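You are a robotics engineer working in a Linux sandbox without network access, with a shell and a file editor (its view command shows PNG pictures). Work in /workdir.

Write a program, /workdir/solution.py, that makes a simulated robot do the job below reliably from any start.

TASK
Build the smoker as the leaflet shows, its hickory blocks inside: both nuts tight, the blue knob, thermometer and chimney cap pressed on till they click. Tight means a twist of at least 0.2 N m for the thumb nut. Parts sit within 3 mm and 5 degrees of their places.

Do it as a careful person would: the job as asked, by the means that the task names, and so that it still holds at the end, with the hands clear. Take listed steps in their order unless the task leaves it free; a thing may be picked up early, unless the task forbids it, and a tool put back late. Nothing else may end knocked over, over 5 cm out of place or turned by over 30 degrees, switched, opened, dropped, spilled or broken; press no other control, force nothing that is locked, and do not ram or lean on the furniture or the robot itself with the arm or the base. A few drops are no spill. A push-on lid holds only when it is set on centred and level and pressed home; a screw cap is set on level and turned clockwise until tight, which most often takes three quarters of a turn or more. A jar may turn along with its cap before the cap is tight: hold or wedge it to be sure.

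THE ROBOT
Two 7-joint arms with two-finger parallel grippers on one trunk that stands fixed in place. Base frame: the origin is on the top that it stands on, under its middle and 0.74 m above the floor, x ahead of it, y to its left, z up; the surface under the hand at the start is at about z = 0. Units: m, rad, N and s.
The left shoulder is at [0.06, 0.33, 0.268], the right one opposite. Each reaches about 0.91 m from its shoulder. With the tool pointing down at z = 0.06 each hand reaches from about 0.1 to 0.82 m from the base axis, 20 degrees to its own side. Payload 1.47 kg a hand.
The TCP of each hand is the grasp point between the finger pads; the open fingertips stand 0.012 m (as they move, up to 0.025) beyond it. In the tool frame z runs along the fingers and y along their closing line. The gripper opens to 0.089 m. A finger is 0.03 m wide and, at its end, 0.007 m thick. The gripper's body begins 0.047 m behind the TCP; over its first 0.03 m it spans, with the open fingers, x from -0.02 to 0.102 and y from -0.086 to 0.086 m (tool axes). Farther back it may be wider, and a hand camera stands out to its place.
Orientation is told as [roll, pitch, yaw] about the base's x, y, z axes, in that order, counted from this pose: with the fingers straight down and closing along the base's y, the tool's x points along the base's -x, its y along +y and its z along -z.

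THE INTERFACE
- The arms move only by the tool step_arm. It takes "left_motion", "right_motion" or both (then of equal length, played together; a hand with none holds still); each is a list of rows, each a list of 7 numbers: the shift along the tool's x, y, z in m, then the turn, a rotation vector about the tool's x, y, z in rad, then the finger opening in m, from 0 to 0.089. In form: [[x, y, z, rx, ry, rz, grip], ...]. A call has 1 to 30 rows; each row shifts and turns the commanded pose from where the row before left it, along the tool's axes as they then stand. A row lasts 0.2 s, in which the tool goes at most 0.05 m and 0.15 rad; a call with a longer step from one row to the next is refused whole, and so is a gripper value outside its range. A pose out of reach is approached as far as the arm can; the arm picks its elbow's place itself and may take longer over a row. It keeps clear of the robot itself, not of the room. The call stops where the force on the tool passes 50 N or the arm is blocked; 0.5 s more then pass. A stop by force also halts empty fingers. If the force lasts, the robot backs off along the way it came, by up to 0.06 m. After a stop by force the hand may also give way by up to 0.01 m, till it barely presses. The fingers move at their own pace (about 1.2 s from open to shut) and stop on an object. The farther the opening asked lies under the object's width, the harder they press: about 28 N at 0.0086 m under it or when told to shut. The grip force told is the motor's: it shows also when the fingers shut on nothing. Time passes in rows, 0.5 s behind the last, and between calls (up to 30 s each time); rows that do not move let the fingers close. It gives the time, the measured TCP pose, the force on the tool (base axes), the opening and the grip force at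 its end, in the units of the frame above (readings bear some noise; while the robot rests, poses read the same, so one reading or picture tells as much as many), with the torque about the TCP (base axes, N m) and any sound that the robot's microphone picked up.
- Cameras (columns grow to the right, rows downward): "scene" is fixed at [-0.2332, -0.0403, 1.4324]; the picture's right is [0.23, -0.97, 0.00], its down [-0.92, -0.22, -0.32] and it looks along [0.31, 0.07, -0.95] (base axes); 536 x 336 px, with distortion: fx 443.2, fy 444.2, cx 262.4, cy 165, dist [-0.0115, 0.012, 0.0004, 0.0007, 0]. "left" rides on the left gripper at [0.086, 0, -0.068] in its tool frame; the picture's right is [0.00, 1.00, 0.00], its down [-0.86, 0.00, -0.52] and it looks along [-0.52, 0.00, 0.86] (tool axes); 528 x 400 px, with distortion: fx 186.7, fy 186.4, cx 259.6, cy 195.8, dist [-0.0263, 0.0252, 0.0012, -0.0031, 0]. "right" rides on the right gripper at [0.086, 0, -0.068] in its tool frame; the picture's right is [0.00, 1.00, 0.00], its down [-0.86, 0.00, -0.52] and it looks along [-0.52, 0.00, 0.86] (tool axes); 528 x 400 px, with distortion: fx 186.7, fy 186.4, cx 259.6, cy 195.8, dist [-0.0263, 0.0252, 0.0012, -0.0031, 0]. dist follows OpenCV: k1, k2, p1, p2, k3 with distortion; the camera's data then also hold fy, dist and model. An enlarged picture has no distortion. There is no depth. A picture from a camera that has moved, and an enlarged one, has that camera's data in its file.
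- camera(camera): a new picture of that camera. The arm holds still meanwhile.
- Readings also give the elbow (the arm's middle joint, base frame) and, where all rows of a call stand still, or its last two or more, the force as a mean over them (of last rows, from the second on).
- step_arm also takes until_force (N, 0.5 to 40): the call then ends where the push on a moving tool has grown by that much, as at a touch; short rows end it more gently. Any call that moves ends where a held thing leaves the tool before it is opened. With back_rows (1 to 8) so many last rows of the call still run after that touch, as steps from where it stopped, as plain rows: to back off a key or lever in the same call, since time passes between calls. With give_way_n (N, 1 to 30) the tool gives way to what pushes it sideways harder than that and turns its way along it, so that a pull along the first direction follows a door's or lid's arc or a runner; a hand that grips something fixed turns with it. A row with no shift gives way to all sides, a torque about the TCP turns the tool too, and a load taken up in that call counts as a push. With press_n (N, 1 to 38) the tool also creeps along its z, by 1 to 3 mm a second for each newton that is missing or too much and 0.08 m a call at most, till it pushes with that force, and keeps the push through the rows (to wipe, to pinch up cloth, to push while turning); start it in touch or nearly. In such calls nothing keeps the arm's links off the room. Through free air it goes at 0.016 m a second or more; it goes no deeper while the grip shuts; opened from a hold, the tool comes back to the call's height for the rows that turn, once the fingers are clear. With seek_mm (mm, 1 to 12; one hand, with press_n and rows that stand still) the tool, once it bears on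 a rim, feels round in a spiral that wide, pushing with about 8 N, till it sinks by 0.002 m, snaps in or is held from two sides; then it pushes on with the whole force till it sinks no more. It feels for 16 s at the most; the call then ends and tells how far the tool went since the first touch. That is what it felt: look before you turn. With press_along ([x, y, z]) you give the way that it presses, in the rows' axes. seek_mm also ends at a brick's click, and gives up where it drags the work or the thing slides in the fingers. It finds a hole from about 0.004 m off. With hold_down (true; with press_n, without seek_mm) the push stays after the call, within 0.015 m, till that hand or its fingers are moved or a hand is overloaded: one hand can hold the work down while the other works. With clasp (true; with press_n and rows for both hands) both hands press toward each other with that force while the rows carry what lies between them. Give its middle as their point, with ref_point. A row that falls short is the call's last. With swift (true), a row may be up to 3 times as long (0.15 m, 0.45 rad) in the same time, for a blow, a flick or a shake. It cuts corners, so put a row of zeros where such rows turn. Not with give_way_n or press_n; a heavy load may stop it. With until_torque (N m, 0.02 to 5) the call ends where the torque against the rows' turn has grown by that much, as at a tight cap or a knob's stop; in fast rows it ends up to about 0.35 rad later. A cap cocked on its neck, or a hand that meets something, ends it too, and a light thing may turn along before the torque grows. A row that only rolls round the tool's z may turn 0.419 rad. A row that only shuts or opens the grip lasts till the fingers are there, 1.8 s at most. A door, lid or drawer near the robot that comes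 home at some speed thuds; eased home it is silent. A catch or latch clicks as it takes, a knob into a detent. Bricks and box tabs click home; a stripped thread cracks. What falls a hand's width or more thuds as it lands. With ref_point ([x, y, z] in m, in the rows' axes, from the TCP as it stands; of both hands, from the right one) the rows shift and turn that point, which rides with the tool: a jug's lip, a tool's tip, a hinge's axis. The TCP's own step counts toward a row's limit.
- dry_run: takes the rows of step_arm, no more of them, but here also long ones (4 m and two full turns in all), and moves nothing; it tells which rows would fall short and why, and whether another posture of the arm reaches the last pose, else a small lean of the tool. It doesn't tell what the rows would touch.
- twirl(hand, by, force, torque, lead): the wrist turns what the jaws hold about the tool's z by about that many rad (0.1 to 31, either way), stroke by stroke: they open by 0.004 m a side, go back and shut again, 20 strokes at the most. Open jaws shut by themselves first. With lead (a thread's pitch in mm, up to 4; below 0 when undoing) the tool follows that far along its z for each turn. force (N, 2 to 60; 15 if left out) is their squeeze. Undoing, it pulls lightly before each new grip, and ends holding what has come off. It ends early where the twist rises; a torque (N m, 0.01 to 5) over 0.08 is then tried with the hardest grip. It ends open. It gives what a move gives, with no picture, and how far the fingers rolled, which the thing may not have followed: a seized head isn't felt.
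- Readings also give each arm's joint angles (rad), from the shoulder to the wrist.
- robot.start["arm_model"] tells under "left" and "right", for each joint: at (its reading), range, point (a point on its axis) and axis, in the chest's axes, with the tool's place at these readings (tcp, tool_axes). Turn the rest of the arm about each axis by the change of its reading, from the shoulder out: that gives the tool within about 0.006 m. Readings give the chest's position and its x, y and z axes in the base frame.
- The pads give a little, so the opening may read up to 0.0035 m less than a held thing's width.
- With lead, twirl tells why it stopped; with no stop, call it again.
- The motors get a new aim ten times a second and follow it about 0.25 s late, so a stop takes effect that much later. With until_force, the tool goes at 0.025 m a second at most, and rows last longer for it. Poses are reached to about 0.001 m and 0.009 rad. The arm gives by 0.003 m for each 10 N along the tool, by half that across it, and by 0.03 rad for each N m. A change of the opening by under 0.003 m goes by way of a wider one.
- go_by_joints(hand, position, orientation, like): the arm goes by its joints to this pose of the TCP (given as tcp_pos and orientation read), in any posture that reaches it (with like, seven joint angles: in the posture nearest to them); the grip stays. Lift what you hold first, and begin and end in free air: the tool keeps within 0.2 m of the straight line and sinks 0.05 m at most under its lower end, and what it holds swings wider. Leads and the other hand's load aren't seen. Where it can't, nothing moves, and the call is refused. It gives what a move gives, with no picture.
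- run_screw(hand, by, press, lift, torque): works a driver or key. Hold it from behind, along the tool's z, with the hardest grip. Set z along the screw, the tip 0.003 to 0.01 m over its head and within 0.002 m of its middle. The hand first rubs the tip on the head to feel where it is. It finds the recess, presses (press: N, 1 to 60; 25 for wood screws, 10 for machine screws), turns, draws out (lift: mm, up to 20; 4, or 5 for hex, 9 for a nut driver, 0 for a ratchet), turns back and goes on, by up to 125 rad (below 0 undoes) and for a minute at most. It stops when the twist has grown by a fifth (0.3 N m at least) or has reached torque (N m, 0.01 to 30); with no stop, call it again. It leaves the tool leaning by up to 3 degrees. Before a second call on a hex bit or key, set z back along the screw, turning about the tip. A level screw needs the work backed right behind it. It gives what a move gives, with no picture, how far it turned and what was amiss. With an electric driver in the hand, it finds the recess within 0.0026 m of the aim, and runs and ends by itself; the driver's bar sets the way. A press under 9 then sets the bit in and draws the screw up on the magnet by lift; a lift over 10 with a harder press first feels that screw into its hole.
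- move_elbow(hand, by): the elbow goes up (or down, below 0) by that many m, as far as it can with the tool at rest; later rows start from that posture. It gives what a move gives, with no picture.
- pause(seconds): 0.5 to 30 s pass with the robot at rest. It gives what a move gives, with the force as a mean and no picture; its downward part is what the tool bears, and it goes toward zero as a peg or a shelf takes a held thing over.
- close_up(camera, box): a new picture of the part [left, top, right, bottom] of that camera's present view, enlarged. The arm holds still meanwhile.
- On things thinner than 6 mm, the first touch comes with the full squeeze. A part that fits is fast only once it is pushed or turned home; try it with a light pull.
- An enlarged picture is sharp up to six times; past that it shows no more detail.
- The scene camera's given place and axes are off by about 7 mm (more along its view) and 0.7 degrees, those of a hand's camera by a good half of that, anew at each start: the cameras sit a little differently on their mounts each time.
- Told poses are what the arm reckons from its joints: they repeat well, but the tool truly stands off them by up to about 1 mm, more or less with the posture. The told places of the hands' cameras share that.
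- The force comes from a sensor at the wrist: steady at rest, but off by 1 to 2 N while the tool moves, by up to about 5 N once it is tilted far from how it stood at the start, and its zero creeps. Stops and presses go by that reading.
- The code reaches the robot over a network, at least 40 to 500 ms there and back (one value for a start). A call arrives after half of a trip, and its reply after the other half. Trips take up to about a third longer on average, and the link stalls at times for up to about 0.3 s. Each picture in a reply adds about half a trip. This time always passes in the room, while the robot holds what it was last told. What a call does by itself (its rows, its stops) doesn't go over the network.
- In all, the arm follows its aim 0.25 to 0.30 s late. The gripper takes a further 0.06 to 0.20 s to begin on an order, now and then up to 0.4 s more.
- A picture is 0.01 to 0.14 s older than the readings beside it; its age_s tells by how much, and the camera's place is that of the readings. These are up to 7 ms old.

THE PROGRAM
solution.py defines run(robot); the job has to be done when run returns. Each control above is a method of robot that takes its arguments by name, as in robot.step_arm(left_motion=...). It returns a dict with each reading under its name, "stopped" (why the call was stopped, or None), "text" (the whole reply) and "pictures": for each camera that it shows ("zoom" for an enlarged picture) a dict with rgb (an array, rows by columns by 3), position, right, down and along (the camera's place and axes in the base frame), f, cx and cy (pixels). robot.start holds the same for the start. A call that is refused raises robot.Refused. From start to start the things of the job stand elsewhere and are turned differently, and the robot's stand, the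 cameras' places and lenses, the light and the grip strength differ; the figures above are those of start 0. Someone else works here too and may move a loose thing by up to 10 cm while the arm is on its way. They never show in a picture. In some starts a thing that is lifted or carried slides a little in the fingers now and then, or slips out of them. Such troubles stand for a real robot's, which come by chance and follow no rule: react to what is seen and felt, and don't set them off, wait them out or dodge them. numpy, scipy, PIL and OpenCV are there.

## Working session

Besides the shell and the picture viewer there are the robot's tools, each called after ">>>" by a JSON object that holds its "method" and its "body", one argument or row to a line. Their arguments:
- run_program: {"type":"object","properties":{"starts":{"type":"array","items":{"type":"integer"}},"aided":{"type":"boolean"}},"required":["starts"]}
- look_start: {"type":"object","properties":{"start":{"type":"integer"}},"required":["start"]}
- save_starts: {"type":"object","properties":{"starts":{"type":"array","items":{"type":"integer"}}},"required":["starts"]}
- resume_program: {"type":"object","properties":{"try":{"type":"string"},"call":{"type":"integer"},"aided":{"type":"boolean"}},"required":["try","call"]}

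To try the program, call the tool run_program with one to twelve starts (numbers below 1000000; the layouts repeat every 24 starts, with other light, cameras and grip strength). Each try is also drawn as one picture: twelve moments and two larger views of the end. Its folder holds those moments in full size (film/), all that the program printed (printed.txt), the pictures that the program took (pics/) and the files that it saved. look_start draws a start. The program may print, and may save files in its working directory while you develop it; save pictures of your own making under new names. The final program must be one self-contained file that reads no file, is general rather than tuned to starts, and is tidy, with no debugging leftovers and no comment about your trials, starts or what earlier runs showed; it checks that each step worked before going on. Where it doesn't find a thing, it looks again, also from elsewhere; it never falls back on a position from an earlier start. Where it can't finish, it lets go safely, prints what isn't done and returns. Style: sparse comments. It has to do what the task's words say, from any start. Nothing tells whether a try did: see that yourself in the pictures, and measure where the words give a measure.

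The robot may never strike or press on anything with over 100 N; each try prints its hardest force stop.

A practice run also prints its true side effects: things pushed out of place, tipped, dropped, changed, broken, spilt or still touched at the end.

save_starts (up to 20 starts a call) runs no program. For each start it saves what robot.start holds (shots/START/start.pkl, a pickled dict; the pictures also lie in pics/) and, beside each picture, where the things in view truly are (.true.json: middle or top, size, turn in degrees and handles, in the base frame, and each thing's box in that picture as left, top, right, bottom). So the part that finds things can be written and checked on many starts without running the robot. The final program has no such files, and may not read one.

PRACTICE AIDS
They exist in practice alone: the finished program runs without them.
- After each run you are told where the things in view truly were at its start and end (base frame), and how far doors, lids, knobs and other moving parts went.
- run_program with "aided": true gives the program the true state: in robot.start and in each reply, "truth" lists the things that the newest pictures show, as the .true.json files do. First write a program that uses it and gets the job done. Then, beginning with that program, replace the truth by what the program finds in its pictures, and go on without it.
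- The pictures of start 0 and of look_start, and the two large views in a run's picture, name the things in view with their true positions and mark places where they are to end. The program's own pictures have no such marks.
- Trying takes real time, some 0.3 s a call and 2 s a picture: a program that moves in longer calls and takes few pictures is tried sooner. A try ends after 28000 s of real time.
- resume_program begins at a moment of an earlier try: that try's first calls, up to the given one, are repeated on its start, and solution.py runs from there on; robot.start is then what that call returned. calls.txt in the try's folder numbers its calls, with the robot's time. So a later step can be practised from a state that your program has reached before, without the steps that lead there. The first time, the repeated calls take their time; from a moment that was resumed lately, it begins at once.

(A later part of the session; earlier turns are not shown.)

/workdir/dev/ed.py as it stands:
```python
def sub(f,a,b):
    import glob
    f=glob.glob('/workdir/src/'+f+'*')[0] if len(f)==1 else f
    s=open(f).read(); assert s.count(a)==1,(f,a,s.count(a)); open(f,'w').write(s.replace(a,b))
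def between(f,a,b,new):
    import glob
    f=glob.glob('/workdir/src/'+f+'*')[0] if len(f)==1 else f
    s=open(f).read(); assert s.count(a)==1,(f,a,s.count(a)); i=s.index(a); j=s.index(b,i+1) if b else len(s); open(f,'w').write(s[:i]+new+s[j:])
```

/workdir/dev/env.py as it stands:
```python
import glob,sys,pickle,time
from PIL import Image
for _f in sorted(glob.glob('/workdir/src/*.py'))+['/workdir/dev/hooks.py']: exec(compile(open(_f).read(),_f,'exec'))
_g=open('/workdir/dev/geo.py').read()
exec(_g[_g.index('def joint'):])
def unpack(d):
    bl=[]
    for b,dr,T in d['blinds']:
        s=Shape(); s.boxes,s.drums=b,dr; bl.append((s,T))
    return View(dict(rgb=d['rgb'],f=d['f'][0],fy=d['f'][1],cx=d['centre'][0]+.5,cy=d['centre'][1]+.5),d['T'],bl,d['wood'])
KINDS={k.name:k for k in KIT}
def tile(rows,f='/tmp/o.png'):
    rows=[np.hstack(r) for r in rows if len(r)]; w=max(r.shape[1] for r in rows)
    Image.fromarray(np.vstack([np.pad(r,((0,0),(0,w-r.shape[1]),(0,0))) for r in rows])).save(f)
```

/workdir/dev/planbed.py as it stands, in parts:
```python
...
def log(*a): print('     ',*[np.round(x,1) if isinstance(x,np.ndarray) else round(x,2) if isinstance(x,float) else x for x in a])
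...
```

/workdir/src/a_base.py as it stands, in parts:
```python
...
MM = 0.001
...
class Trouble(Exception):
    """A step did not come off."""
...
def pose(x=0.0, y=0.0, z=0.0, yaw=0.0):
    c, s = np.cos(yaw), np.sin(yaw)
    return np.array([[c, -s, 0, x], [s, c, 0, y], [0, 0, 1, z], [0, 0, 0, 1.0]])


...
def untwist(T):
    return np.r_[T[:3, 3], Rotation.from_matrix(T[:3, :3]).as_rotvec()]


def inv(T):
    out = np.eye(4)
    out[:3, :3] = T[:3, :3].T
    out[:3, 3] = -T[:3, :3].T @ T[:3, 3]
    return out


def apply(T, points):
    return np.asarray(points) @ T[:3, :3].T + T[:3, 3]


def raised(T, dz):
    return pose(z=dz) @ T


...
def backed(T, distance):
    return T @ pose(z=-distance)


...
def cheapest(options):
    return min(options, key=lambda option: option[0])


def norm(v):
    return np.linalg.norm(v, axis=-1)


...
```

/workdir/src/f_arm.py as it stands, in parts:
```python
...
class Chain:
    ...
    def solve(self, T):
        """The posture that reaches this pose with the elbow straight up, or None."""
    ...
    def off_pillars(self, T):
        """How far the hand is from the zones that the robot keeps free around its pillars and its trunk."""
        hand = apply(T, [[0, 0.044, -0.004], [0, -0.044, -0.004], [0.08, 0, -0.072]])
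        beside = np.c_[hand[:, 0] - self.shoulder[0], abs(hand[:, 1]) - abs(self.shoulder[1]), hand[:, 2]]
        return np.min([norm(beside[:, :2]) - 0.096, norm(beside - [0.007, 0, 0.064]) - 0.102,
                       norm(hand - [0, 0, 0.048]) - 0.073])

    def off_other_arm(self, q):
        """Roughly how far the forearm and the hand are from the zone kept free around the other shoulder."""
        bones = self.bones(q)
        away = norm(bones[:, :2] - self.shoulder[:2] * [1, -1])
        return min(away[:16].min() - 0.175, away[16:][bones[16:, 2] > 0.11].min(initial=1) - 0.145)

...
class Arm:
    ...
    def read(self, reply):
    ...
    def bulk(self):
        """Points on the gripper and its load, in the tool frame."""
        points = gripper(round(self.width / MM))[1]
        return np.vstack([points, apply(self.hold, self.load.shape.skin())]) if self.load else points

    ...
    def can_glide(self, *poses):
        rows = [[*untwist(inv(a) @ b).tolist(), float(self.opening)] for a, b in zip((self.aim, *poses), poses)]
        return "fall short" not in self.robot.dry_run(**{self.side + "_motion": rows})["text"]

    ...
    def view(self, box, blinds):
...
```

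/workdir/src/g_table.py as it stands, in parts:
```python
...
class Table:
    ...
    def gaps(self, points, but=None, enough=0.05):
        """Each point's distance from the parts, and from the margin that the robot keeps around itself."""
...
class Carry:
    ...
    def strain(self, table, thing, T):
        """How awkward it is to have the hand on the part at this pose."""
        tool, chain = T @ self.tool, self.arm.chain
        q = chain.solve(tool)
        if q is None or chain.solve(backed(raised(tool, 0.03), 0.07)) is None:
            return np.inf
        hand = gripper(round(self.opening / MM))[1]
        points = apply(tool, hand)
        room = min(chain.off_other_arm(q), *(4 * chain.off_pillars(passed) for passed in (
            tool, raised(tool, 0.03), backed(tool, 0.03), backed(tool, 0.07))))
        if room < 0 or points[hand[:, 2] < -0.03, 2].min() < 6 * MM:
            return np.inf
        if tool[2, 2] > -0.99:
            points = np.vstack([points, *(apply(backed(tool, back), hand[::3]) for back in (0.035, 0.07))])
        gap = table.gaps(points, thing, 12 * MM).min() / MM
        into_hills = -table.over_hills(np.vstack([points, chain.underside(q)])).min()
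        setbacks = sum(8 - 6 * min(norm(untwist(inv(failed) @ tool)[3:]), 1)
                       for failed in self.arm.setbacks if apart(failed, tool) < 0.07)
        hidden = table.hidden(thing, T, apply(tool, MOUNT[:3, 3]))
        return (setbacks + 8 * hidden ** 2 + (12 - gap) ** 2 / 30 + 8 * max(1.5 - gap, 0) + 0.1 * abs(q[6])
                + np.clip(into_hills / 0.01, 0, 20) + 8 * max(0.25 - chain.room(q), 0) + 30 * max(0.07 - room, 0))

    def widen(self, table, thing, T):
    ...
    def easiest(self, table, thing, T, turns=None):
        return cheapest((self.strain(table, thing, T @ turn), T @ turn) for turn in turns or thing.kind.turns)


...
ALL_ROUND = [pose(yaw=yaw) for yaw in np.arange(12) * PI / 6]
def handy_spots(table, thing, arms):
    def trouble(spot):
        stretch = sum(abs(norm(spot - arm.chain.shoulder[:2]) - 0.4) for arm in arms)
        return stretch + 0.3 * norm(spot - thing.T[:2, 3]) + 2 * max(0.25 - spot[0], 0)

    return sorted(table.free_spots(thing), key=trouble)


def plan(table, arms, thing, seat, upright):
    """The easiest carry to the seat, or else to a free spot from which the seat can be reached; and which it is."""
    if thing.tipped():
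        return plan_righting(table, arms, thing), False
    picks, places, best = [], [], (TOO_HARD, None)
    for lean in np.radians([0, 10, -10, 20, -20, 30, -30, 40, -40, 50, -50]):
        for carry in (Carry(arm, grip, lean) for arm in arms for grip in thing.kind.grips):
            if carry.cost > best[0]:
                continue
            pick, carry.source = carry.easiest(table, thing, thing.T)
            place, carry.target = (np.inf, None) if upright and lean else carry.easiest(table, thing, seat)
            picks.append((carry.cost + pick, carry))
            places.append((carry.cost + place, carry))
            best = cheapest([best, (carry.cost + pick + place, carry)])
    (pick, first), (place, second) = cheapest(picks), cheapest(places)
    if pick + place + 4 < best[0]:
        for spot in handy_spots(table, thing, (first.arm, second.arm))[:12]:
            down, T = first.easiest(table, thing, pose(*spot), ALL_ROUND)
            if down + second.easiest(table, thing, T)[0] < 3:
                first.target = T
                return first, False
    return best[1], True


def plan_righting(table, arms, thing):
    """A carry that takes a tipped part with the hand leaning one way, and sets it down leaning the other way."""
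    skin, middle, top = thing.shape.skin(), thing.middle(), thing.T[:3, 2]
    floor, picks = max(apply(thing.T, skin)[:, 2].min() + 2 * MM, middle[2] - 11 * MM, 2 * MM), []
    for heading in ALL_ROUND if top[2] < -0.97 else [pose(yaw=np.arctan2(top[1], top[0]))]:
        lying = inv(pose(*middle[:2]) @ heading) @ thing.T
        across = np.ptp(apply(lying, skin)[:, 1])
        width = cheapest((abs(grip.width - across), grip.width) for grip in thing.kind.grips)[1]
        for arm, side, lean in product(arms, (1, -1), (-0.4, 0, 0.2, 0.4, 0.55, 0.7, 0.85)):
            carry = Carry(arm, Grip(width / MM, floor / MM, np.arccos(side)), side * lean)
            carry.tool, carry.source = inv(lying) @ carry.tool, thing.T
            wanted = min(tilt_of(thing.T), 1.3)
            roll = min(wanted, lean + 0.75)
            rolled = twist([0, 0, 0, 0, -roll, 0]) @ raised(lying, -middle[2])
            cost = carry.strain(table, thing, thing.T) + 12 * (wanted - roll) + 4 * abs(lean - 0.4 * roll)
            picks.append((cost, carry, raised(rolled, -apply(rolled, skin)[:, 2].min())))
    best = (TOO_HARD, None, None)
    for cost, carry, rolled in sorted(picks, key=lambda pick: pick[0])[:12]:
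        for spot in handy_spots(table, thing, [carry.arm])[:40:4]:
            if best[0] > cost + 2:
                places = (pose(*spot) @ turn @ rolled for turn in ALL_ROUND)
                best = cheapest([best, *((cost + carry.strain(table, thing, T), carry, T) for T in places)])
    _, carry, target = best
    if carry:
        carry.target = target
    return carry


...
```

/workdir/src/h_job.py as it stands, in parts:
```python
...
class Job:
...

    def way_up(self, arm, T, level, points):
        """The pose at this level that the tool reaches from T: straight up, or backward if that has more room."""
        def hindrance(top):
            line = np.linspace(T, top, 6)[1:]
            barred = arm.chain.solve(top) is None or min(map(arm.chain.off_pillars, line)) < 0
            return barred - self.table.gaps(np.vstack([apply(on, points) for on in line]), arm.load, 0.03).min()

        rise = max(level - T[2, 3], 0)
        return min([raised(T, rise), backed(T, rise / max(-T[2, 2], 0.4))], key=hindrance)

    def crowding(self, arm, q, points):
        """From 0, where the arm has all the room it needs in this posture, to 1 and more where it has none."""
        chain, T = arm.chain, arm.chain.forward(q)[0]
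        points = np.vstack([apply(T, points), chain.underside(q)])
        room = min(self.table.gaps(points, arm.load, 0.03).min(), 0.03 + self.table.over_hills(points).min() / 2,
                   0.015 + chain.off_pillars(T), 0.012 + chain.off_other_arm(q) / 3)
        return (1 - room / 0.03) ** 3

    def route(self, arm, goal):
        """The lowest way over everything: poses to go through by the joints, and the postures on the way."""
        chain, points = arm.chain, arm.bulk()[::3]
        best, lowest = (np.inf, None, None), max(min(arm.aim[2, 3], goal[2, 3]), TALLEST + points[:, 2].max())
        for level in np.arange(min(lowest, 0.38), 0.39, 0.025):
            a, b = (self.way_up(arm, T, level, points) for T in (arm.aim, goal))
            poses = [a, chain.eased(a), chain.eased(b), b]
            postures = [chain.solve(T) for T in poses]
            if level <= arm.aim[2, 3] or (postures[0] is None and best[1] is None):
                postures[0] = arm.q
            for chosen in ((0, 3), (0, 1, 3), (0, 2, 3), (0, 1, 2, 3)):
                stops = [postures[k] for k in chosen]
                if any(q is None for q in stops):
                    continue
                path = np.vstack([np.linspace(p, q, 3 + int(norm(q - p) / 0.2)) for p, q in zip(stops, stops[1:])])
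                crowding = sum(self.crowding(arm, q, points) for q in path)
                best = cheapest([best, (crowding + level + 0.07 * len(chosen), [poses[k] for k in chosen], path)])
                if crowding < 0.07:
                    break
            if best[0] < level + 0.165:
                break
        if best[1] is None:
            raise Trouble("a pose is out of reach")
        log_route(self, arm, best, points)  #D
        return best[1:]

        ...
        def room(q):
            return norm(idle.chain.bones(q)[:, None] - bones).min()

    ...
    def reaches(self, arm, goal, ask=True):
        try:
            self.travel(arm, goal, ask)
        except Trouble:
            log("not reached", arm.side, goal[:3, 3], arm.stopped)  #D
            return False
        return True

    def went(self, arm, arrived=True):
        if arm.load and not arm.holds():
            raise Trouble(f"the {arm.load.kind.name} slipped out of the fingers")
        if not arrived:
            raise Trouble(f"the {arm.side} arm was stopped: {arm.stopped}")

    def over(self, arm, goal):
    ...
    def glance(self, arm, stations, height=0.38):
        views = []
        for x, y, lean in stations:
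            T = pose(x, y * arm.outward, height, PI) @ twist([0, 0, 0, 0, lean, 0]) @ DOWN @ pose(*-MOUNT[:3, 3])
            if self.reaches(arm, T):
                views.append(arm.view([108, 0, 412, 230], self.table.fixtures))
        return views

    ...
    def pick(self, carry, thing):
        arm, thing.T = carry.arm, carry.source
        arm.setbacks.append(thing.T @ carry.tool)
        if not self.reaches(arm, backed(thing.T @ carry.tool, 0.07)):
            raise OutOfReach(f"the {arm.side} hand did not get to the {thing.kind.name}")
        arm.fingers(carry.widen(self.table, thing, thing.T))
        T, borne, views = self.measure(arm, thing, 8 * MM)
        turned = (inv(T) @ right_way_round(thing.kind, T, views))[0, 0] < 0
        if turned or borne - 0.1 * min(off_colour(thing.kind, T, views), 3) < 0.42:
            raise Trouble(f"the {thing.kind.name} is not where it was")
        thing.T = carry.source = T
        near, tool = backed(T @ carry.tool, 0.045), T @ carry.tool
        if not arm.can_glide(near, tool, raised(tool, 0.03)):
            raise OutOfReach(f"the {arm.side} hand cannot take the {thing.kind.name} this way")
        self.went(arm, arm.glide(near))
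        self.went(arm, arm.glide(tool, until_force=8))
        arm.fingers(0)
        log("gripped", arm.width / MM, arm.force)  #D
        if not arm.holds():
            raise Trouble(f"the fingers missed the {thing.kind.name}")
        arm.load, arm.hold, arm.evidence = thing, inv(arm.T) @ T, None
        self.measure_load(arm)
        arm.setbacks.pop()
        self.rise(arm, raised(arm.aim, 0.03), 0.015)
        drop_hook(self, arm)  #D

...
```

```bash
cd /workdir && ls runs/026_start102 | head -20; ls runs/026_start102/*.png runs/026_start114/*.png runs/*.png 2>/dev/null | tail; cat dev/why.py dev/planbed.py
```

```text
calls.txt
close094_nut.jpg
close094_nut.pkl
close098_nut.jpg
close098_nut.pkl
close102_nut.jpg
close102_nut.pkl
close106_nut.jpg
close106_nut.pkl
close108_nut.jpg
close108_nut.pkl
close110_nut.jpg
close110_nut.pkl
close112_nut.jpg
close112_nut.pkl
close114_nut.jpg
close114_nut.pkl
close116_nut.jpg
close116_nut.pkl
close118_nut.jpg
runs/026_start102/film.png
runs/026_start114/film.png
__name__='x'
exec(open('/workdir/dev/planbed.py').read())
def why(run,name,xy,remove=()):
    job=make(run); t=job.table
    th=min((x for x in t.loose if x.kind.name==name),key=lambda x:norm(x.T[:2,3]-xy)); print(name,th.T[:2,3],np.degrees(yaw_of(th.T)),[(x.kind.name,x.T[:2,3].round(3).tolist()) for x in t.loose+t.smoker if apart(x.T,th.T)<0.2])
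    t.loose=[x for x in t.loose if x is th or x.kind.name not in remove]
    out=[]
    for a in job.arms:
        for gi,g in enumerate(th.kind.grips):
            for lean in range(-50,51,10):
                for ti,turn in enumerate(th.kind.turns):
                    c=Carry(a,g,np.radians(lean)); T=th.T@turn; tool=T@c.tool; q=a.chain.solve(tool)
                    if q is None: continue
                    pil=[round(a.chain.off_pillars(p)/MM) for p in (tool, raised(tool, 0.03), backed(tool, 0.03), backed(tool, 0.07))]
                    out.append((min(min(pil),a.chain.off_other_arm(q)/MM/4),a.side,gi,lean,ti,pil,'other',round(a.chain.off_other_arm(q)/MM),'gap',round(t.gaps(apply(tool,gripper(round(c.opening/MM))[1]),th).min()/MM),'strain',round(c.strain(t,th,T),1),'room',round(a.chain.room(q),2)))
    for o in sorted(out,key=lambda o:-o[0])[:14]: print(*o[1:])
if len(sys.argv)>1: why(sys.argv[1],sys.argv[2],[float(sys.argv[3]),float(sys.argv[4])],sys.argv[5:])
exec(open('/workdir/dev/env.py').read())
def log(*a): print('     ',*[np.round(x,1) if isinstance(x,np.ndarray) else round(x,2) if isinstance(x,float) else x for x in a])
def make(run):
    first=pickle.load(open('/workdir/runs/%s/first.pkl'%run,'rb')); s=pickle.load(open('/workdir/runs/%s/state00.pkl'%run,'rb'))
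    job=Job.__new__(Job); job.arms=[]
    for side in ('right','left'):
        a=Arm.__new__(Arm); a.side=side; a.outward=1 if side=='left' else -1; a.chain=Chain(first['arm_model'][side],pose(z=0.268)); a.setbacks=[]; a.load=None; a.width=0.05; a.calibrated=True
        a.aim=pose(0.46,0.33*a.outward,0.32,PI)@DOWN; a.q=a.chain.solve(a.aim); job.arms.append(a)
    t=job.table=Table(job.arms); t.loose=[Thing(KINDS[n],T) for n,T in s['loose']]; t.smoker=[Thing(KINDS[n],T) for n,T in s['smoker']]
    if 'bare' in s: t.bare=s['bare']; t.map_out([])
    else: t.hills,t.elbow_room=s['hills'],s['room']
    return job
def go(job,a,T):
    job.route(a,T); a.aim=T; a.q=a.chain.solve(T)
if __name__=='__main__':
  for run in sys.argv[1:]:
    job=make(run); t=job.table; print('==',run,int(run.split('start')[1])%24); t0=time.time()
    for step in STEPS:
        base=next(x for x in t.smoker if x.kind is step.base)
        for k in range(4):
            th=job.next_part(step.kind,base)
            try: c,direct=plan(t,job.arms,th,base.T@step.seat,step.fastening=='thread')
            except Trouble as e: print('  FAIL',e,th.T[:2,3]); break
            a=c.arm; s1,s2=c.strain(t,th,c.source),c.strain(t,th,c.target); pil=a.chain.off_pillars(c.source@c.tool)
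            if s1>5 or s2>7 or not direct or c.grip.cost or abs(c.lean)>0.6 or pil<0.008: print('  ',th.kind.name,th.T[:2,3].round(3).tolist(),a.side,'lean',round(np.degrees(c.lean)),'gc',c.grip.cost,'direct' if direct else 'RELAY',round(s1,1),round(s2,1),'pillar',round(pil/MM))
            try:
                a.width=c.grip.width; go(job,a,backed(c.source@c.tool,0.07)); a.aim=raised(c.source@c.tool,0.03); a.q=a.chain.solve(a.aim); a.load=th; a.hold=inv(c.tool)
                go(job,a,job.over(a,c.target)); a.load=None; a.aim=raised(c.target@c.tool,0.07); a.q=a.chain.solve(a.aim) if a.chain.solve(a.aim) is not None else a.q
            except Exception as e: print('  ROUTE',th.kind.name,repr(e)); a.load=None
            th.T=c.target
            if direct: break
        th.T=base.T@step.seat; t.loose.remove(th); t.smoker.append(th)
    print('   %.0f s'%(time.time()-t0),flush=True)
```

```bash
cd /workdir && dev/lc 026_start102 400 450 400; sed -n 395,420p runs/026_start102/calls.txt | cut -c1-260
```

```text
== 026_start102
[401 685 1175] touch 5 [-0.3 0.1 7.9 -5. -2. 0.2] [0.1 0.2 1. ] ['stopped in row 13 (left hand): F']
[402 738 1307] twirl [314.7 353.5 188. ] [-0.1 0. 0.2] ['fingers rolled: 14.992', 'strokes: 6']
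[403 792 1451] twirl [315. 355.1 185.6] [0.4 0.1 0.2] ['fingers rolled: 14.992', 'strokes: 6']
[404 838 1575] twirl [314.1 354.3 184.3] [-0.2 0.2 0.1] ['fingers rolled: 7.697', 'strokes: 5', 'stopped: the twist at the wrist rose to the torque asked for']
[406 841 1580] STEP 15
[406 841 1582] PLAN nut [0.092, 0.218] right lean -20 w 0.026 RELAY 2.308 0.003
[406 841 1583] make way left 0.219 0.27 [0.41 0.33 0.32]
[411 853 1599] fit091_measure_nut [1.19 0.73 0. 0. 0. 0. ] sup 0.801 col 0.018
[415 859 1606] gripped 26.8 [-0.4 0.4 0.3]
[416 859 1607] fit092_load_nut [ 0.28 0.08 0.1 -0. -0. 0. ] sup 0.815 y 0.181
[417 860 1612] route gap/hills/pillar/other right [ 30. 58.6 36. -21.7] 0.958 3
[418 863 1616] TROUBLE the right arm was stopped: it fell short [] [ 92.8 210.7 91. ]
[421 869 1626] make way right 0.067 0.27 [ 0.46 -0.33 0.32]
[421 869 1627] route gap/hills/pillar/other right [30. 47.2 49.6 8.2] 0.447 3
[426 880 1642] route gap/hills/pillar/other left [ 6.7 1000. -27.4 225.6] 3.514 3
[431 887 1654] route gap/hills/pillar/other left [ 6.7 1000. -27.4 225.6] 4.331 4
[435 894 1662] REFUSED left it found no way there; nothing moved from [ 384.1 173.5 306.4 -3.1 -0. -3141.2] to [ 143.9 289.4 307. 0. 0. 3141.6] [[0.02, -0.27, -0.02, 2.06, -0.0, 1.35, 0.0], [0.45, -0.4, 0.0, 2.21, 0.0, 1.34, 0.45]] [0.45, -1.41, 0.0, 2.64, 0.0, 1.91, 0.45]
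[437 896 1665] REFUSED left it found no way there; nothing moved from [ 253.7 235.7 377.8 -1.6 3.1 3141.2] to [ 143.9 289.4 307. 0. 0. 3141.6] [[0.02, -0.27, -0.02, 2.06, -0.0, 1.35, 0.0], [0.44, -0.86, 0.01, 2.29, 0.01, 1.71, 0.44]] [0.45, -1.41, 0.0, 2.64, 0.0, 1.91, 0.45]
[437 896 1665] not reached left [0.14 0.29 0.28] None
[437 896 1666] search pipe 1.22 thermometer 1.53 | rest | missing ['nut']
[437 896 1668] fallen 1.67 (92 218 8) 0 | 1.21 (91 218 8) 180 | 1.18 (248 316 28) 90 | 1.18 (247 289 76) 90 | 1.14 (247 284 76) 90 | 1.12 (246 256 135) 90
[448 916 1700] CLOSE close094_nut [ 91.8 217.7 7.3] tilt 0.226 sup 0.74 hue 0.001 3 [(0, 84), (0, 84), (179, 50), (179, 51)]
[448 916 1703] PLAN nut [0.092, 0.218] right lean -20 w 0.026 RELAY 2.295 0.019
[448 916 1704] make way left 0.028 0.27 [0.41 0.33 0.32]
395 676.1 s step_arm
396 677.4 s step_arm
397 679.5 s go_by_joints
398 679.8 s close_up
399 680.2 s close_up
400 681.6 s step_arm
401 685.0 s step_arm
402 737.7 s twirl
403 791.6 s twirl
404 838.3 s twirl
405 839.7 s step_arm
406 841.1 s step_arm
407 846.3 s go_by_joints
408 850.0 s go_by_joints
409 851.0 s step_arm
410 852.6 s step_arm
411 852.8 s close_up
412 853.2 s dry_run
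413 854.4 s step_arm
414 857.0 s step_arm
415 858.6 s step_arm
416 858.8 s close_up
417 860.2 s step_arm
418 863.4 s step_arm
419 866.5 s step_arm
420 868.1 s step_arm
```

View /workdir/runs/026_start102/film.png

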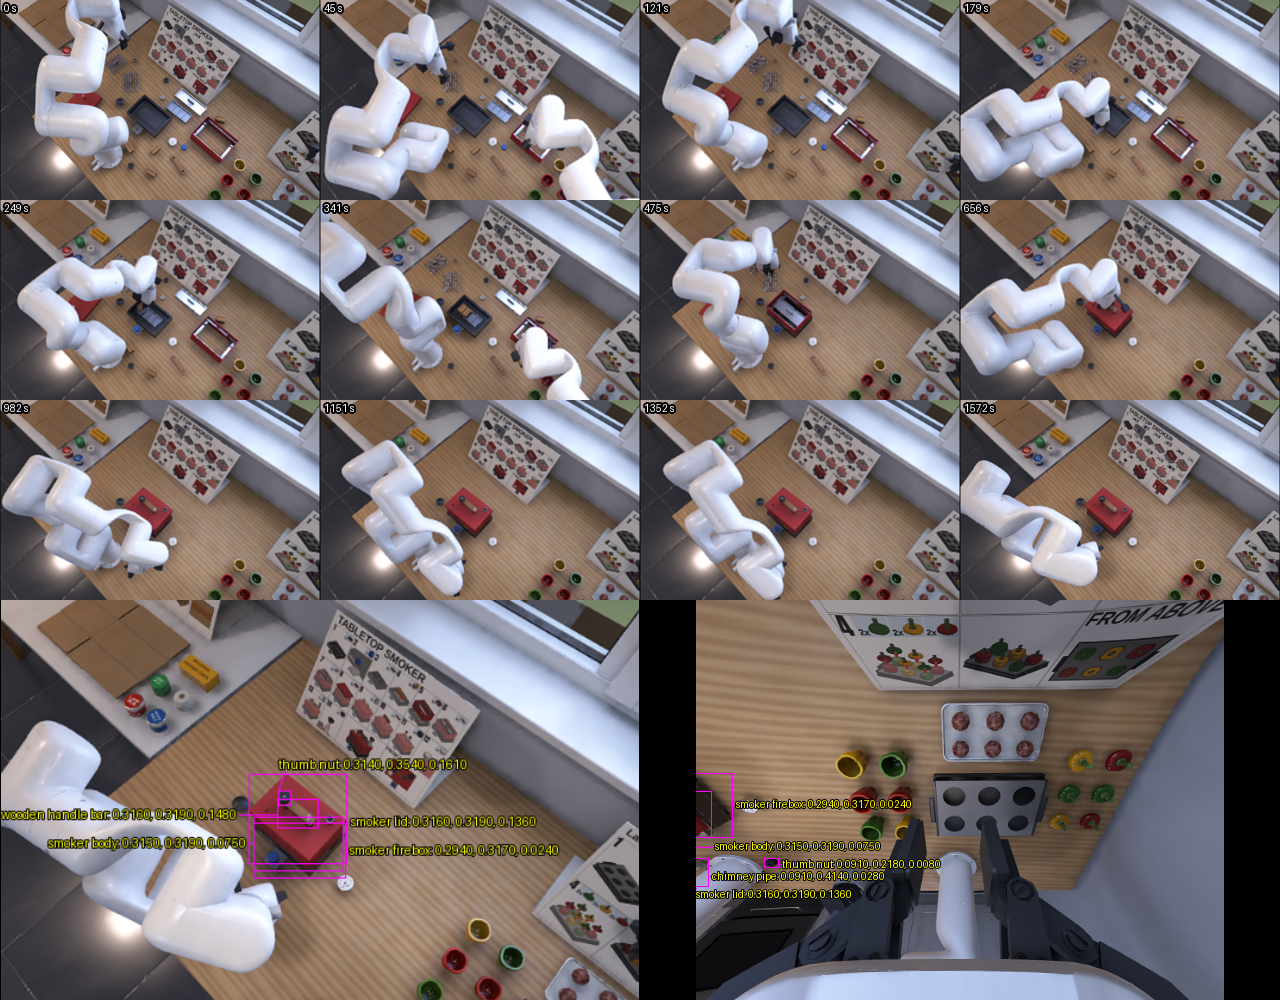

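```bash
cd /workdir && cat src/b_shape.py dev/ed.py dev/env.py; ls runs | awk -F_start '{print $2%24, $0}' | sort -n | while read l r; do [ -f runs/$r/state00.pkl ] && echo $l $r; done | awk '{a[$1]=$2} END{for(k=0;k<24;k++) printf "%s ", a[k]}'
```

```text
# ---------------------------------------------------------------- shapes

class Shape:
    """Solids and their edges in a part's own frame; built in mm, kept in m."""

    def __init__(self, spacing=4.0):
        self.spacing, self.round = spacing, False
        self.boxes = np.zeros((0, 2, 3))
        self.drums = np.zeros((0, 5))
        self.points = np.zeros((0, 3))
        self.tangents = np.zeros((0, 3))

    def _edge(self, points, tangents):
        self.points = np.vstack([self.points, points * MM])
        self.tangents = np.vstack([self.tangents, np.broadcast_to(tangents, points.shape)])
        return self

    def line(self, a, b):
        a, b = np.array(a, float), np.array(b, float)
        n = max(1, round(norm(b - a) / self.spacing))
        return self._edge(a + np.outer((np.arange(n) + 0.5) / n, b - a), (b - a) / norm(b - a))

    def outline(self, corners, z):
        for a, b in zip(corners, np.roll(corners, 1, axis=0)):
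            self.line([*a, z], [*b, z])
        return self

    def rect(self, sx, sy, z, x=0, y=0):
        return self.outline(corners_of(sx, sy) + [x, y], z)

    def ring(self, d, z, x=0, y=0):
        a = np.linspace(0, 2 * PI, max(16, round(PI * d / self.spacing)), endpoint=False)
        c, s = np.cos(a), np.sin(a)
        return self._edge(np.c_[x + d / 2 * c, y + d / 2 * s, z + 0 * a], np.c_[-s, c, 0 * a])

    def prism(self, corners, z0, z1):
        for corner in corners:
            self.line([*corner, z0], [*corner, z1])
        return self.outline(corners, z0).outline(corners, z1)

    def solid(self, sx, sy, z0, z1, x=0, y=0):
        box = np.array([[[x - sx / 2, y - sy / 2, z0], [x + sx / 2, y + sy / 2, z1]]])
        self.boxes = np.vstack([self.boxes, box * MM])
        return self

    def box(self, sx, sy, z0, z1, x=0, y=0):
        return self.solid(sx, sy, z0, z1, x, y).prism(corners_of(sx, sy) + [x, y], z0, z1)

    def walls(self, sx, sy, thick, z0, z1):
        for side in (-1, 1):
            self.solid(sx, thick, z0, z1, y=side * (sy - thick) / 2)
            self.solid(thick, sy, z0, z1, x=side * (sx - thick) / 2)
        return self.rect(sx - 2 * thick, sy - 2 * thick, z1)

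    def tray(self, sx, sy, thick, z0, z1):
        return self.walls(sx, sy, thick, z0, z1).prism(corners_of(sx, sy), z0, z1)

    def barrel(self, d, z0, z1, x=0, y=0):
        self.drums = np.vstack([self.drums, np.array([x, y, d / 2, z0, z1]) * MM])
        return self

    def drum(self, d, z0, z1, x=0, y=0):
        return self.barrel(d, z0, z1, x, y).ring(d, z0, x, y).ring(d, z1, x, y)

    def add(self, other, shift):
        self.boxes = np.vstack([self.boxes, other.boxes + shift])
        self.drums = np.vstack([self.drums, other.drums + shift[[0, 1, 2, 2, 2]] * [1, 1, 0, 1, 1]])
        return self._edge((other.points + shift) / MM, other.tangents)

    def reach(self):
        return np.r_[norm(abs(self.boxes).max(1)[:, :2]), norm(self.drums[:, :2]) + self.drums[:, 2]].max()

    def top(self):
        return np.r_[self.boxes[:, 1, 2], self.drums[:, 4]].max()

    def heights(self, xy):
        """The height of the topmost solid at each place, or -1."""
        inside = ((xy[:, None] >= self.boxes[:, 0, :2]) & (xy[:, None] <= self.boxes[:, 1, :2])).all(-1)
        within = norm(xy[:, None] - self.drums[:, :2]) <= self.drums[:, 2]
        return np.where(np.c_[inside, within], np.r_[self.boxes[:, 1, 2], self.drums[:, 4]], -1).max(1)

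    def gaps(self, points):
        """Each point's distance from the solids and from all that lies under them; below 0 inside."""
        out = np.maximum(self.boxes[:, 0, :2] - points[:, None, :2], points[:, None, :2] - self.boxes[:, 1, :2])
        beside = np.c_[norm(np.maximum(out, 0)) + np.minimum(out.max(-1), 0),
                       norm(points[:, None, :2] - self.drums[:, :2]) - self.drums[:, 2]]
        above = points[:, 2:] - np.r_[self.boxes[:, 1, 2], self.drums[:, 4]]
        return (np.hypot(np.maximum(beside, 0), np.maximum(above, 0)) + np.minimum(np.maximum(beside, above), 0)).min(1)

    def skin(self):
        """Points spread over the faces of the boxes and the rims of the drums, and the edge points."""
        points, turn = [self.points], np.arange(12) * PI / 6
        for low, high in self.boxes:
            counts = np.clip((high - low) / (7 * MM), 1, 7).astype(int) + 1
            grid = np.stack(np.meshgrid(*map(np.linspace, low, high, counts)), -1).reshape(-1, 3)
            points.append(grid[((grid == low) | (grid == high)).any(1)])
        for x, y, r, *ends in self.drums:
            points += [np.c_[x + r * np.cos(turn), y + r * np.sin(turn), z + 0 * turn] for z in ends]
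        return np.vstack(points)

    def edges_from(self, eye):
        """The edges that an eye sees, with the flanks of round solids."""
        points, tangents = [self.points], [self.tangents]
        for x, y, r, z0, z1 in self.drums:
            away = np.hypot(eye[0] - x, eye[1] - y)
            if away < 1.5 * r:
                continue
            n = max(2, round((z1 - z0) / MM / min(self.spacing, 2.5)))
            z = z0 + (z1 - z0) * (np.arange(n) + 0.5) / n
            for side in (-1, 1):
                a = np.arctan2(eye[1] - y, eye[0] - x) + side * np.arccos(r / away)
                points.append(np.c_[np.full(n, x + r * np.cos(a)), np.full(n, y + r * np.sin(a)), z])
                tangents.append(np.tile([0, 0, 1.0], (n, 1)))
        points, tangents = np.vstack(points), np.vstack(tangents)
        seen = ~self.hides(points, eye)
        return points[seen], tangents[seen]

    def hides(self, points, eye, skin=0.15 * MM):
        rays = eye - points + 1e-9
        hidden = np.zeros(len(points), bool)
        for low, high in self.boxes:
            a, b = (low + skin - points) / rays, (high - skin - points) / rays
            hidden |= np.maximum(np.minimum(a, b).max(1), 0) < np.minimum(np.maximum(a, b).min(1), 1)
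        flat = (rays[:, :2] ** 2).sum(1)
        for x, y, r, z0, z1 in self.drums:
            off = points[:, :2] - [x, y]
            mid = -(off * rays[:, :2]).sum(1) / flat
            half = np.sqrt(np.maximum(mid ** 2 - ((off ** 2).sum(1) - (r - skin) ** 2) / flat, 0))
            a, b = (z0 + skin - points[:, 2]) / rays[:, 2], (z1 - skin - points[:, 2]) / rays[:, 2]
            first = np.maximum(np.maximum(mid - half, np.minimum(a, b)), 0)
            hidden |= first < np.minimum(np.minimum(mid + half, np.maximum(a, b)), 1)
        return hidden


def corners_of(sx, sy):
    return np.array([[1, 1], [-1, 1], [-1, -1], [1, -1]]) * [sx / 2, sy / 2]

def sub(f,a,b):
    import glob
    f=glob.glob('/workdir/src/'+f+'*')[0] if len(f)==1 else f
    s=open(f).read(); assert s.count(a)==1,(f,a,s.count(a)); open(f,'w').write(s.replace(a,b))
def between(f,a,b,new):
    import glob
    f=glob.glob('/workdir/src/'+f+'*')[0] if len(f)==1 else f
    s=open(f).read(); assert s.count(a)==1,(f,a,s.count(a)); i=s.index(a); j=s.index(b,i+1) if b else len(s); open(f,'w').write(s[:i]+new+s[j:])
import glob,sys,pickle,time
from PIL import Image
for _f in sorted(glob.glob('/workdir/src/*.py'))+['/workdir/dev/hooks.py']: exec(compile(open(_f).read(),_f,'exec'))
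_g=open('/workdir/dev/geo.py').read()
exec(_g[_g.index('def joint'):])
def unpack(d):
    bl=[]
    for b,dr,T in d['blinds']:
        s=Shape(); s.boxes,s.drums=b,dr; bl.append((s,T))
    return View(dict(rgb=d['rgb'],f=d['f'][0],fy=d['f'][1],cx=d['centre'][0]+.5,cy=d['centre'][1]+.5),d['T'],bl,d['wood'])
KINDS={k.name:k for k in KIT}
def tile(rows,f='/tmp/o.png'):
    rows=[np.hstack(r) for r in rows if len(r)]; w=max(r.shape[1] for r in rows)
    Image.fromarray(np.vstack([np.pad(r,((0,0),(0,w-r.shape[1]),(0,0))) for r in rows])).save(f)
021_start72 023_start97 026_start98 023_start99 023_start100 018_start53 026_start102 026_start79 019_start56 019_start57 019_start58 026_start83 019_start60 026_start85 019_start62 026_start87 026_start88 023_start89 026_start114 021_start67 021_start68 023_start93 021_start70 023_start95 
```

```bash
cd /workdir && cp -r src dev/src_026 && echo "021_start72 023_start97 026_start98 023_start99 023_start100 018_start53 026_start102 026_start79 019_start56 019_start57 019_start58 026_start83 019_start60 026_start85 019_start62 026_start87 026_start88 023_start89 026_start114 021_start67 021_start68 023_start93 021_start70 023_start95" > dev/all24 && cat > /tmp/e.py <<'EOF'
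exec(open('dev/ed.py').read())
between('h','    def way_up(','    def crowding(','''    def way_up(self, arm, T, level):
        """The pose at this level that the tool reaches from T: straight up, or aslant if that has more room."""
        def hindrance(top):
            line, q = np.linspace(T, top, 4 + int(rise / 0.02))[1:], chain.solve(top)
            leeway = -1 if q is None else min(chain.off_other_arm(q) / 3, *map(chain.off_pillars, line))
            gap = self.table.gaps(np.vstack([apply(on, points) for on in line]), arm.load, 0.03).min()
            return max(1 - leeway / 0.012, 0) ** 2 + (1 - gap / 0.03) ** 3 + 5 * (gap < MM)

        chain, points, rise = arm.chain, arm.bulk()[::3], max(level - T[2, 3], 0)
        away = T[:2, 3] - np.copysign(chain.shoulder[:2], [1, T[1, 3]])
        options = [(hindrance(raised(T, rise)) - 0.15, raised(T, rise))]
        if options[0][0] > 0:
            aslant = backed(T, rise / max(-T[2, 2], 0.4)), pose(*0.4 * rise * away / norm(away), rise) @ T
            options += [(hindrance(top), top) for top in aslant]
        return cheapest(options)[1]

''')
sub('h','a, b = (self.way_up(arm, T, level, points) for T in (arm.aim, goal))','a, b = (self.way_up(arm, T, level) for T in (arm.aim, goal))')
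sub('h','arm.can_glide(near, tool, raised(tool, 0.03))','arm.can_glide(near, tool)')
sub('h','self.rise(arm, raised(arm.aim, 0.03), 0.015)','self.rise(arm, self.way_up(arm, arm.aim, arm.aim[2, 3] + 0.03), 0.015)')
sub('h','''        if not arrived:
            raise Trouble(f"the {arm.side} arm was stopped''','''        if not arrived:
            arm.setbacks.append(arm.T)
            raise Trouble(f"the {arm.side} arm was stopped''')
sub('h','''            if self.reaches(arm, T):
                views.append(arm.view([108''','''            if arm.chain.off_pillars(T) > 0.01 and self.reaches(arm, T):
                views.append(arm.view([108''')
sub('g','''        room = min(chain.off_other_arm(q), *(4 * chain.off_pillars(passed) for passed in (
            tool, raised(tool, 0.03), backed(tool, 0.03), backed(tool, 0.07))))''','''        room = min(chain.off_other_arm(q), *(4 * chain.off_pillars(backed(tool, back)) for back in (0, 0.03, 0.07)))''')
sub('f','''        return "fall short" not in self.robot.dry_run(**{self.side + "_motion": rows})["text"]''','''        verdict = self.robot.dry_run(**{self.side + "_motion": rows})["text"]
        if "fall short" in verdict: log("DRY", verdict[:500])  #D
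        return "fall short" not in verdict''')
EOF
python3 /tmp/e.py && sed -i 's/a.aim=raised(c.source@c.tool,0.03); a.q=a.chain.solve(a.aim); a.load=th; a.hold=inv(c.tool)/a.load=th; a.hold=inv(c.tool); S=c.source@c.tool; a.aim=job.way_up(a,S,S[2,3]+0.03); a.q=a.chain.solve(a.aim); apart(a.aim,S)>0.001 and print("      aslant",th.kind.name,(a.aim-S)[:2,3]\/MM,round(a.chain.off_pillars(a.aim)\/MM))/' dev/planbed.py && R=$(cat dev/all24) && (python3 dev/planbed.py $(echo $R | cut -d' ' -f1-12) > /tmp/p1.txt 2>&1 & python3 dev/planbed.py $(echo $R | cut -d' ' -f13-24) > /tmp/p2.txt 2>&1; wait) ; cat /tmp/p1.txt /tmp/p2.txt | sed 's/  */ /g'
```

```text
== 021_start72 0
 aslant spacer [ 0.22 -12. ] 29
 aslant cap [ 5.07 10.88] 79
 24 s
== 023_start97 1
 route gap/hills/pillar/other right [ 9.6 309. 29.7 4.4] 5.99 3
 aslant spacer [ -5.82 -10.49] 38
 route gap/hills/pillar/other right [ 16.4 279.4 21.5 -6.4] 3.41 3
 nut [0.313, 0.314] left lean -10 gc 0.0 RELAY 0.1 0.1 pillar 119
 pipe [0.071, 0.421] left lean -30 gc 0.0 direct 2.6 0.2 pillar 7
 aslant pipe [ 0. 17.32] 26
 38 s
== 026_start98 2
 aslant block [ 5.01 10.91] 54
 nut [0.009, 0.222] right lean -20 gc 0.0 RELAY 2.8 0.1 pillar 20
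 route gap/hills/pillar/other right [ 10.2 168.8 46.1 4.6] 0.75 3
 aslant nut [ 0. -10.92] 28
 route gap/hills/pillar/other right [ 18.7 303.7 33.1 -7.5] 0.89 3
 33 s
== 023_start99 3
 block [0.213, -0.308] left lean 20 gc 0.0 direct 2.1 2.8 pillar 7
 aslant block [11.78 2.28] 18
 block [0.183, -0.403] right lean -20 gc 0.0 RELAY 1.3 0.0 pillar 29
 aslant lid [11.49 -3.45] 74
 route gap/hills/pillar/other left [ 20. 364.2 50.6 -2.6] 0.89 3
 route gap/hills/pillar/other left [ 20. 366.1 50.6 -2.6] 0.89 3
 aslant nut [ 3.35 -11.52] 45
 aslant thermometer [8.58 8.39] 50
 34 s
== 023_start100 4
 aslant block [ 4. -11.31] 41
 block [0.602, -0.06] left lean 0 gc 0.0 RELAY 0.1 0.0 pillar 453
 aslant spacer [ 7.38 -9.46] 36
 aslant bar [8.18 8.78] 23
 29 s
== 018_start53 5
 aslant block [10.68 5.46] 63
 aslant bar [12. 0.01] 93
 aslant cap [ 4.23 -11.23] 42
 29 s
== 026_start102 6
 block [0.144, 0.278] left lean -30 gc 5 RELAY 1.9 0.1 pillar 11
 aslant block [ 13.38 -10.99] 26
 nut [0.092, 0.218] right lean -20 gc 0.0 RELAY 2.3 0.0 pillar 31
 aslant nut [ 3.24 -11.55] 40
 pipe [0.09, 0.413] left lean -30 gc 0.0 direct 3.6 0.2 pillar 4
 aslant pipe [ 4.48 16.73] 22
 34 s
== 026_start79 7
 aslant block [8.41 8.56] 34
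 nut [0.101, 0.208] left lean -20 gc 0.0 RELAY 1.5 0.0 pillar 44
 aslant thermometer [ 4.68 -11.05] 78
 25 s
== 019_start56 8
 wood pan [0.418, 0.28] left lean 0 gc 10 direct 0.0 2.3 pillar 251
 27 s
== 019_start57 9
 aslant block [ 3.82 -11.38] 52
 aslant spacer [ 3.71 -11.41] 34
 nut [0.231, 0.381] left lean -20 gc 0.0 RELAY 0.5 0.0 pillar 60
 29 s
== 019_start58 10
 aslant block [ 5.46 10.68] 73
 aslant block [ 1.92 11.85] 46
 aslant lid [11.85 -1.88] 55
 aslant spacer [ 4.46 -11.14] 32
 aslant bar [9.37 7.5 ] 48
 aslant nut [ 9.75 -6.99] 308
 28 s
== 026_start83 11
 aslant block [ 2.05 -11.82] 38
 block [0.08, 0.037] right lean 0 gc 0.0 RELAY 0.1 0.0 pillar 18
 aslant spacer [ 0. -10.92] 21
 nut [0.137, 0.413] left lean -30 gc 0.0 RELAY 0.8 0.0 pillar 25
 aslant thermometer [ 5.39 10.72] 67
 36 s
== 019_start60 12
 nut [0.174, 0.227] right lean -10 gc 0.0 RELAY 2.0 0.3 pillar 48
 aslant nut [ 8.96 -7.98] 57
 30 s
== 026_start85 13
 aslant lid [11.84 1.97] 46
 aslant spacer [ 3.56 -11.46] 72
 bar [0.161, -0.254] left lean -20 gc 8 direct 1.8 1.1 pillar 17
 aslant bar [10.93 4.95] 25
 nut [0.298, 0.161] right lean -20 gc 0.0 RELAY 0.0 0.0 pillar 141
 aslant nut [11.09 -4.58] 55
 36 s
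== 019_start62 14
 aslant knob [10.45 5.9 ] 71
 block [0.11, -0.222] right lean -30 gc 0.0 direct 2.4 4.5 pillar 6
 aslant block [-4.08 16.83] 22
 nut [0.273, 0.15] right lean -20 gc 0.0 RELAY 0.0 0.0 pillar 129
 aslant pipe [15.23 -8.24] 29
 37 s
== 026_start87 15
 wood pan [0.428, -0.122] left lean 0 gc 0.0 direct 8.2 2.8 pillar 278
 aslant wood pan [10.45 5.9 ] 289
 aslant lid [ 5.76 -10.53] 38
 23 s
== 026_start88 16
 aslant block [ 3.01 -11.62] 52
 aslant block [10.66 5.51] 53
 aslant lid [11.98 -0.74] 62
 route gap/hills/pillar/other left [ 3. 161.5 74.1 30.9] 1.14 3
 nut [0.113, 0.215] left lean -20 gc 0.0 RELAY 1.6 0.0 pillar 35
 30 s
== 023_start89 17
 aslant knob [9.44 7.41] 59
 wood pan [0.38, -0.114] right lean 0 gc 10 direct 0.1 1.6 pillar 256
 block [0.09, -0.223] left lean -30 gc 0.0 RELAY 2.6 0.0 pillar 7
 aslant block [10.82 13.53] 24
 aslant spacer [ -0.4 -11.99] 48
 aslant nut [ 3.26 -11.55] 59
 36 s
== 026_start114 18
 block [0.152, 0.303] left lean -30 gc 0.0 direct 2.7 3.5 pillar 5
 aslant block [16.88 -3.89] 21
 block [0.067, 0.436] left lean -40 gc 0.0 RELAY 1.8 0.0 pillar 3
 aslant block [13.25 21.4 ] 28
 23 s
== 021_start67 19
 aslant block [ 2.76 11.68] 60
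 aslant spacer [ 1.2 -11.94] 48
 28 s
== 021_start68 20
 aslant block [ 5.33 10.75] 43
 aslant block [ 0.58 11.99] 47
 aslant spacer [ 1. -11.96] 30
 aslant spacer [ 6.54 -10.06] 60
 nut [0.274, 0.128] right lean -10 gc 0.0 RELAY 0.0 0.0 pillar 148
 35 s
== 023_start93 21
 nut [0.228, 0.468] left lean -10 gc 0.0 RELAY 0.7 0.0 pillar 95
 30 s
== 021_start70 22
 aslant block [ 3.25 11.55] 48
 aslant lid [12. -0.34] 109
 aslant spacer [ 2.45 -11.75] 61
 nut [0.426, 0.064] right lean -10 gc 0.0 RELAY 0.8 0.0 pillar 308
 aslant cap [ 3.85 -11.37] 76
 33 s
== 023_start95 23
 aslant knob [ 1.4 -11.92] 27
 lid [0.055, 0.485] left lean -20 gc 0.0 direct 14.9 0.5 pillar 61
 route gap/hills/pillar/other left [ 23.1 273.8 35.5 7.3] 0.45 2
 aslant bar [ 1.1 11.95] 36
 nut [0.201, 0.301] left lean -30 gc 0.0 RELAY 3.4 0.1 pillar 2
 aslant nut [ 8.66 15. ] 9
 31 s
```

```bash
cd /workdir && cat > /tmp/e.py <<'EOF'
exec(open('dev/ed.py').read())
sub('h','hindrance(raised(T, rise)) - 0.15,','hindrance(raised(T, rise)) - 0.5,')
sub('g','''        if room < 0 or points''','''        if room < -0.015 or points''')
sub('g','''        setbacks = sum(8 - 6 * min(norm(untwist(inv(failed) @ tool)[3:]), 1)
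''','''        setbacks = sum(2 + 10 / (1 + norm(untwist(inv(failed) @ tool) * np.repeat([150, 8], 3)))
''')
sub('g','''                + np.clip(into_hills / 0.01, 0, 20) + 8 * max(0.25 - chain.room(q), 0) + 30 * max(0.07 - room, 0))''','''                + np.clip(into_hills / 0.01, 0, 20) + 8 * max(0.25 - chain.room(q), 0)
                + 30 * max(0.07 - room, 0) + 300 * max(0.016 - room, 0))''')
between('g','''    if pick + place + 4 < best[0]:''','''def plan_righting''','''    relay = (np.inf, None)
    if pick + place + 4 < best[0]:
        for spot in handy_spots(table, thing, (first.arm, second.arm))[:40:2]:
            down, T = first.easiest(table, thing, pose(*spot), ALL_ROUND)
            relay = cheapest([relay, (down + second.easiest(table, thing, T)[0], T)])
            if relay[0] < 3:
                break
    if pick + place + max(relay[0], 4) >= best[0]:
        return best[1], True
    first.target = relay[1]
    return first, False


''')
EOF
python3 /tmp/e.py && R=$(cat dev/all24) && (python3 dev/planbed.py $(echo $R | cut -d' ' -f1-12) > /tmp/p1.txt 2>&1 & python3 dev/planbed.py $(echo $R | cut -d' ' -f13-24) > /tmp/p2.txt 2>&1; wait) ; cat /tmp/p1.txt /tmp/p2.txt | sed 's/  */ /g' | grep -v ' s$'
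```

```text
== 021_start72 0
== 023_start97 1
 route gap/hills/pillar/other left [-38.2 128.6 51.1 212.8] 24.52 2
 route gap/hills/pillar/other left [-10. 156.2 16.6 233.5] 4.96 2
 nut [0.313, 0.314] left lean -10 gc 0.0 RELAY 0.1 0.1 pillar 119
 pipe [0.071, 0.421] left lean -30 gc 0.0 direct 2.6 0.2 pillar 7
 aslant pipe [ 0. 17.32] 26
== 026_start98 2
 nut [0.009, 0.222] left lean -30 gc 0.0 RELAY 2.0 0.0 pillar 9
== 023_start99 3
 block [0.213, -0.308] right lean -30 gc 0.0 direct 2.7 3.2 pillar 7
 block [0.183, -0.403] right lean -20 gc 0.0 RELAY 1.3 0.0 pillar 29
 route gap/hills/pillar/other left [ 20. 364.2 50.6 -2.6] 0.89 3
 route gap/hills/pillar/other left [ 20. 366.1 50.6 -2.6] 0.89 3
== 023_start100 4
 block [0.602, -0.06] left lean 0 gc 0.0 RELAY 0.1 0.0 pillar 453
== 018_start53 5
 aslant block [10.68 5.46] 63
== 026_start102 6
 block [0.144, 0.278] left lean -30 gc 5 RELAY 1.9 0.1 pillar 11
 nut [0.092, 0.218] left lean -30 gc 0.0 RELAY 0.7 0.0 pillar 32
 pipe [0.09, 0.413] left lean -30 gc 0.0 direct 4.1 0.2 pillar 4
 aslant pipe [ 4.48 16.73] 22
== 026_start79 7
 nut [0.101, 0.208] left lean -20 gc 0.0 RELAY 1.5 0.0 pillar 44
== 019_start56 8
 wood pan [0.418, 0.28] left lean 0 gc 10 direct 0.0 2.3 pillar 251
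== 019_start57 9
 nut [0.231, 0.381] left lean -20 gc 0.0 RELAY 0.5 0.0 pillar 60
== 019_start58 10
== 026_start83 11
 block [0.08, 0.037] right lean 0 gc 0.0 RELAY 0.1 0.0 pillar 18
 nut [0.137, 0.413] left lean -30 gc 0.0 RELAY 0.8 0.0 pillar 25
== 019_start60 12
 nut [0.174, 0.227] left lean -20 gc 0.0 RELAY 0.9 0.0 pillar 52
== 026_start85 13
 bar [0.161, -0.254] right lean -20 gc 8 direct 1.8 1.1 pillar 17
 nut [0.298, 0.161] right lean -20 gc 0.0 RELAY 0.0 0.0 pillar 141
== 019_start62 14
 block [0.11, -0.222] right lean -30 gc 0.0 direct 2.4 4.5 pillar 6
 nut [0.273, 0.15] right lean -20 gc 0.0 RELAY 0.0 0.0 pillar 129
== 026_start87 15
 wood pan [0.428, -0.122] left lean 0 gc 0.0 direct 8.2 2.8 pillar 278
== 026_start88 16
 aslant block [ 3.01 -11.62] 52
 route gap/hills/pillar/other left [ 3. 161.5 74.1 30.9] 1.14 3
 nut [0.113, 0.215] left lean -20 gc 0.0 RELAY 1.6 0.1 pillar 35
== 023_start89 17
 wood pan [0.38, -0.114] right lean 0 gc 10 direct 0.1 1.6 pillar 256
 block [0.09, -0.223] right lean -30 gc 0.0 RELAY 2.8 0.0 pillar 7
 aslant nut [ 3.26 -11.55] 59
== 026_start114 18
 block [0.152, 0.303] left lean -30 gc 0.0 direct 2.7 3.5 pillar 5
 aslant block [16.88 -3.89] 21
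 block [0.067, 0.436] left lean -30 gc 5 RELAY 1.0 0.0 pillar 16
== 021_start67 19
 aslant spacer [ 1.2 -11.94] 48
== 021_start68 20
 aslant block [ 0.58 11.99] 47
 aslant spacer [ 1. -11.96] 30
 nut [0.274, 0.128] right lean -10 gc 0.0 RELAY 0.0 0.0 pillar 148
== 023_start93 21
 nut [0.228, 0.468] left lean -10 gc 0.0 RELAY 0.7 0.0 pillar 95
== 021_start70 22
 nut [0.426, 0.064] right lean -10 gc 0.0 RELAY 0.8 0.0 pillar 308
== 023_start95 23
 lid [0.055, 0.485] left lean -20 gc 0.0 direct 14.9 0.5 pillar 61
 nut [0.201, 0.301] left lean -40 gc 0.0 RELAY 2.1 0.0 pillar 4
 aslant nut [12.59 21.8 ] 16
```

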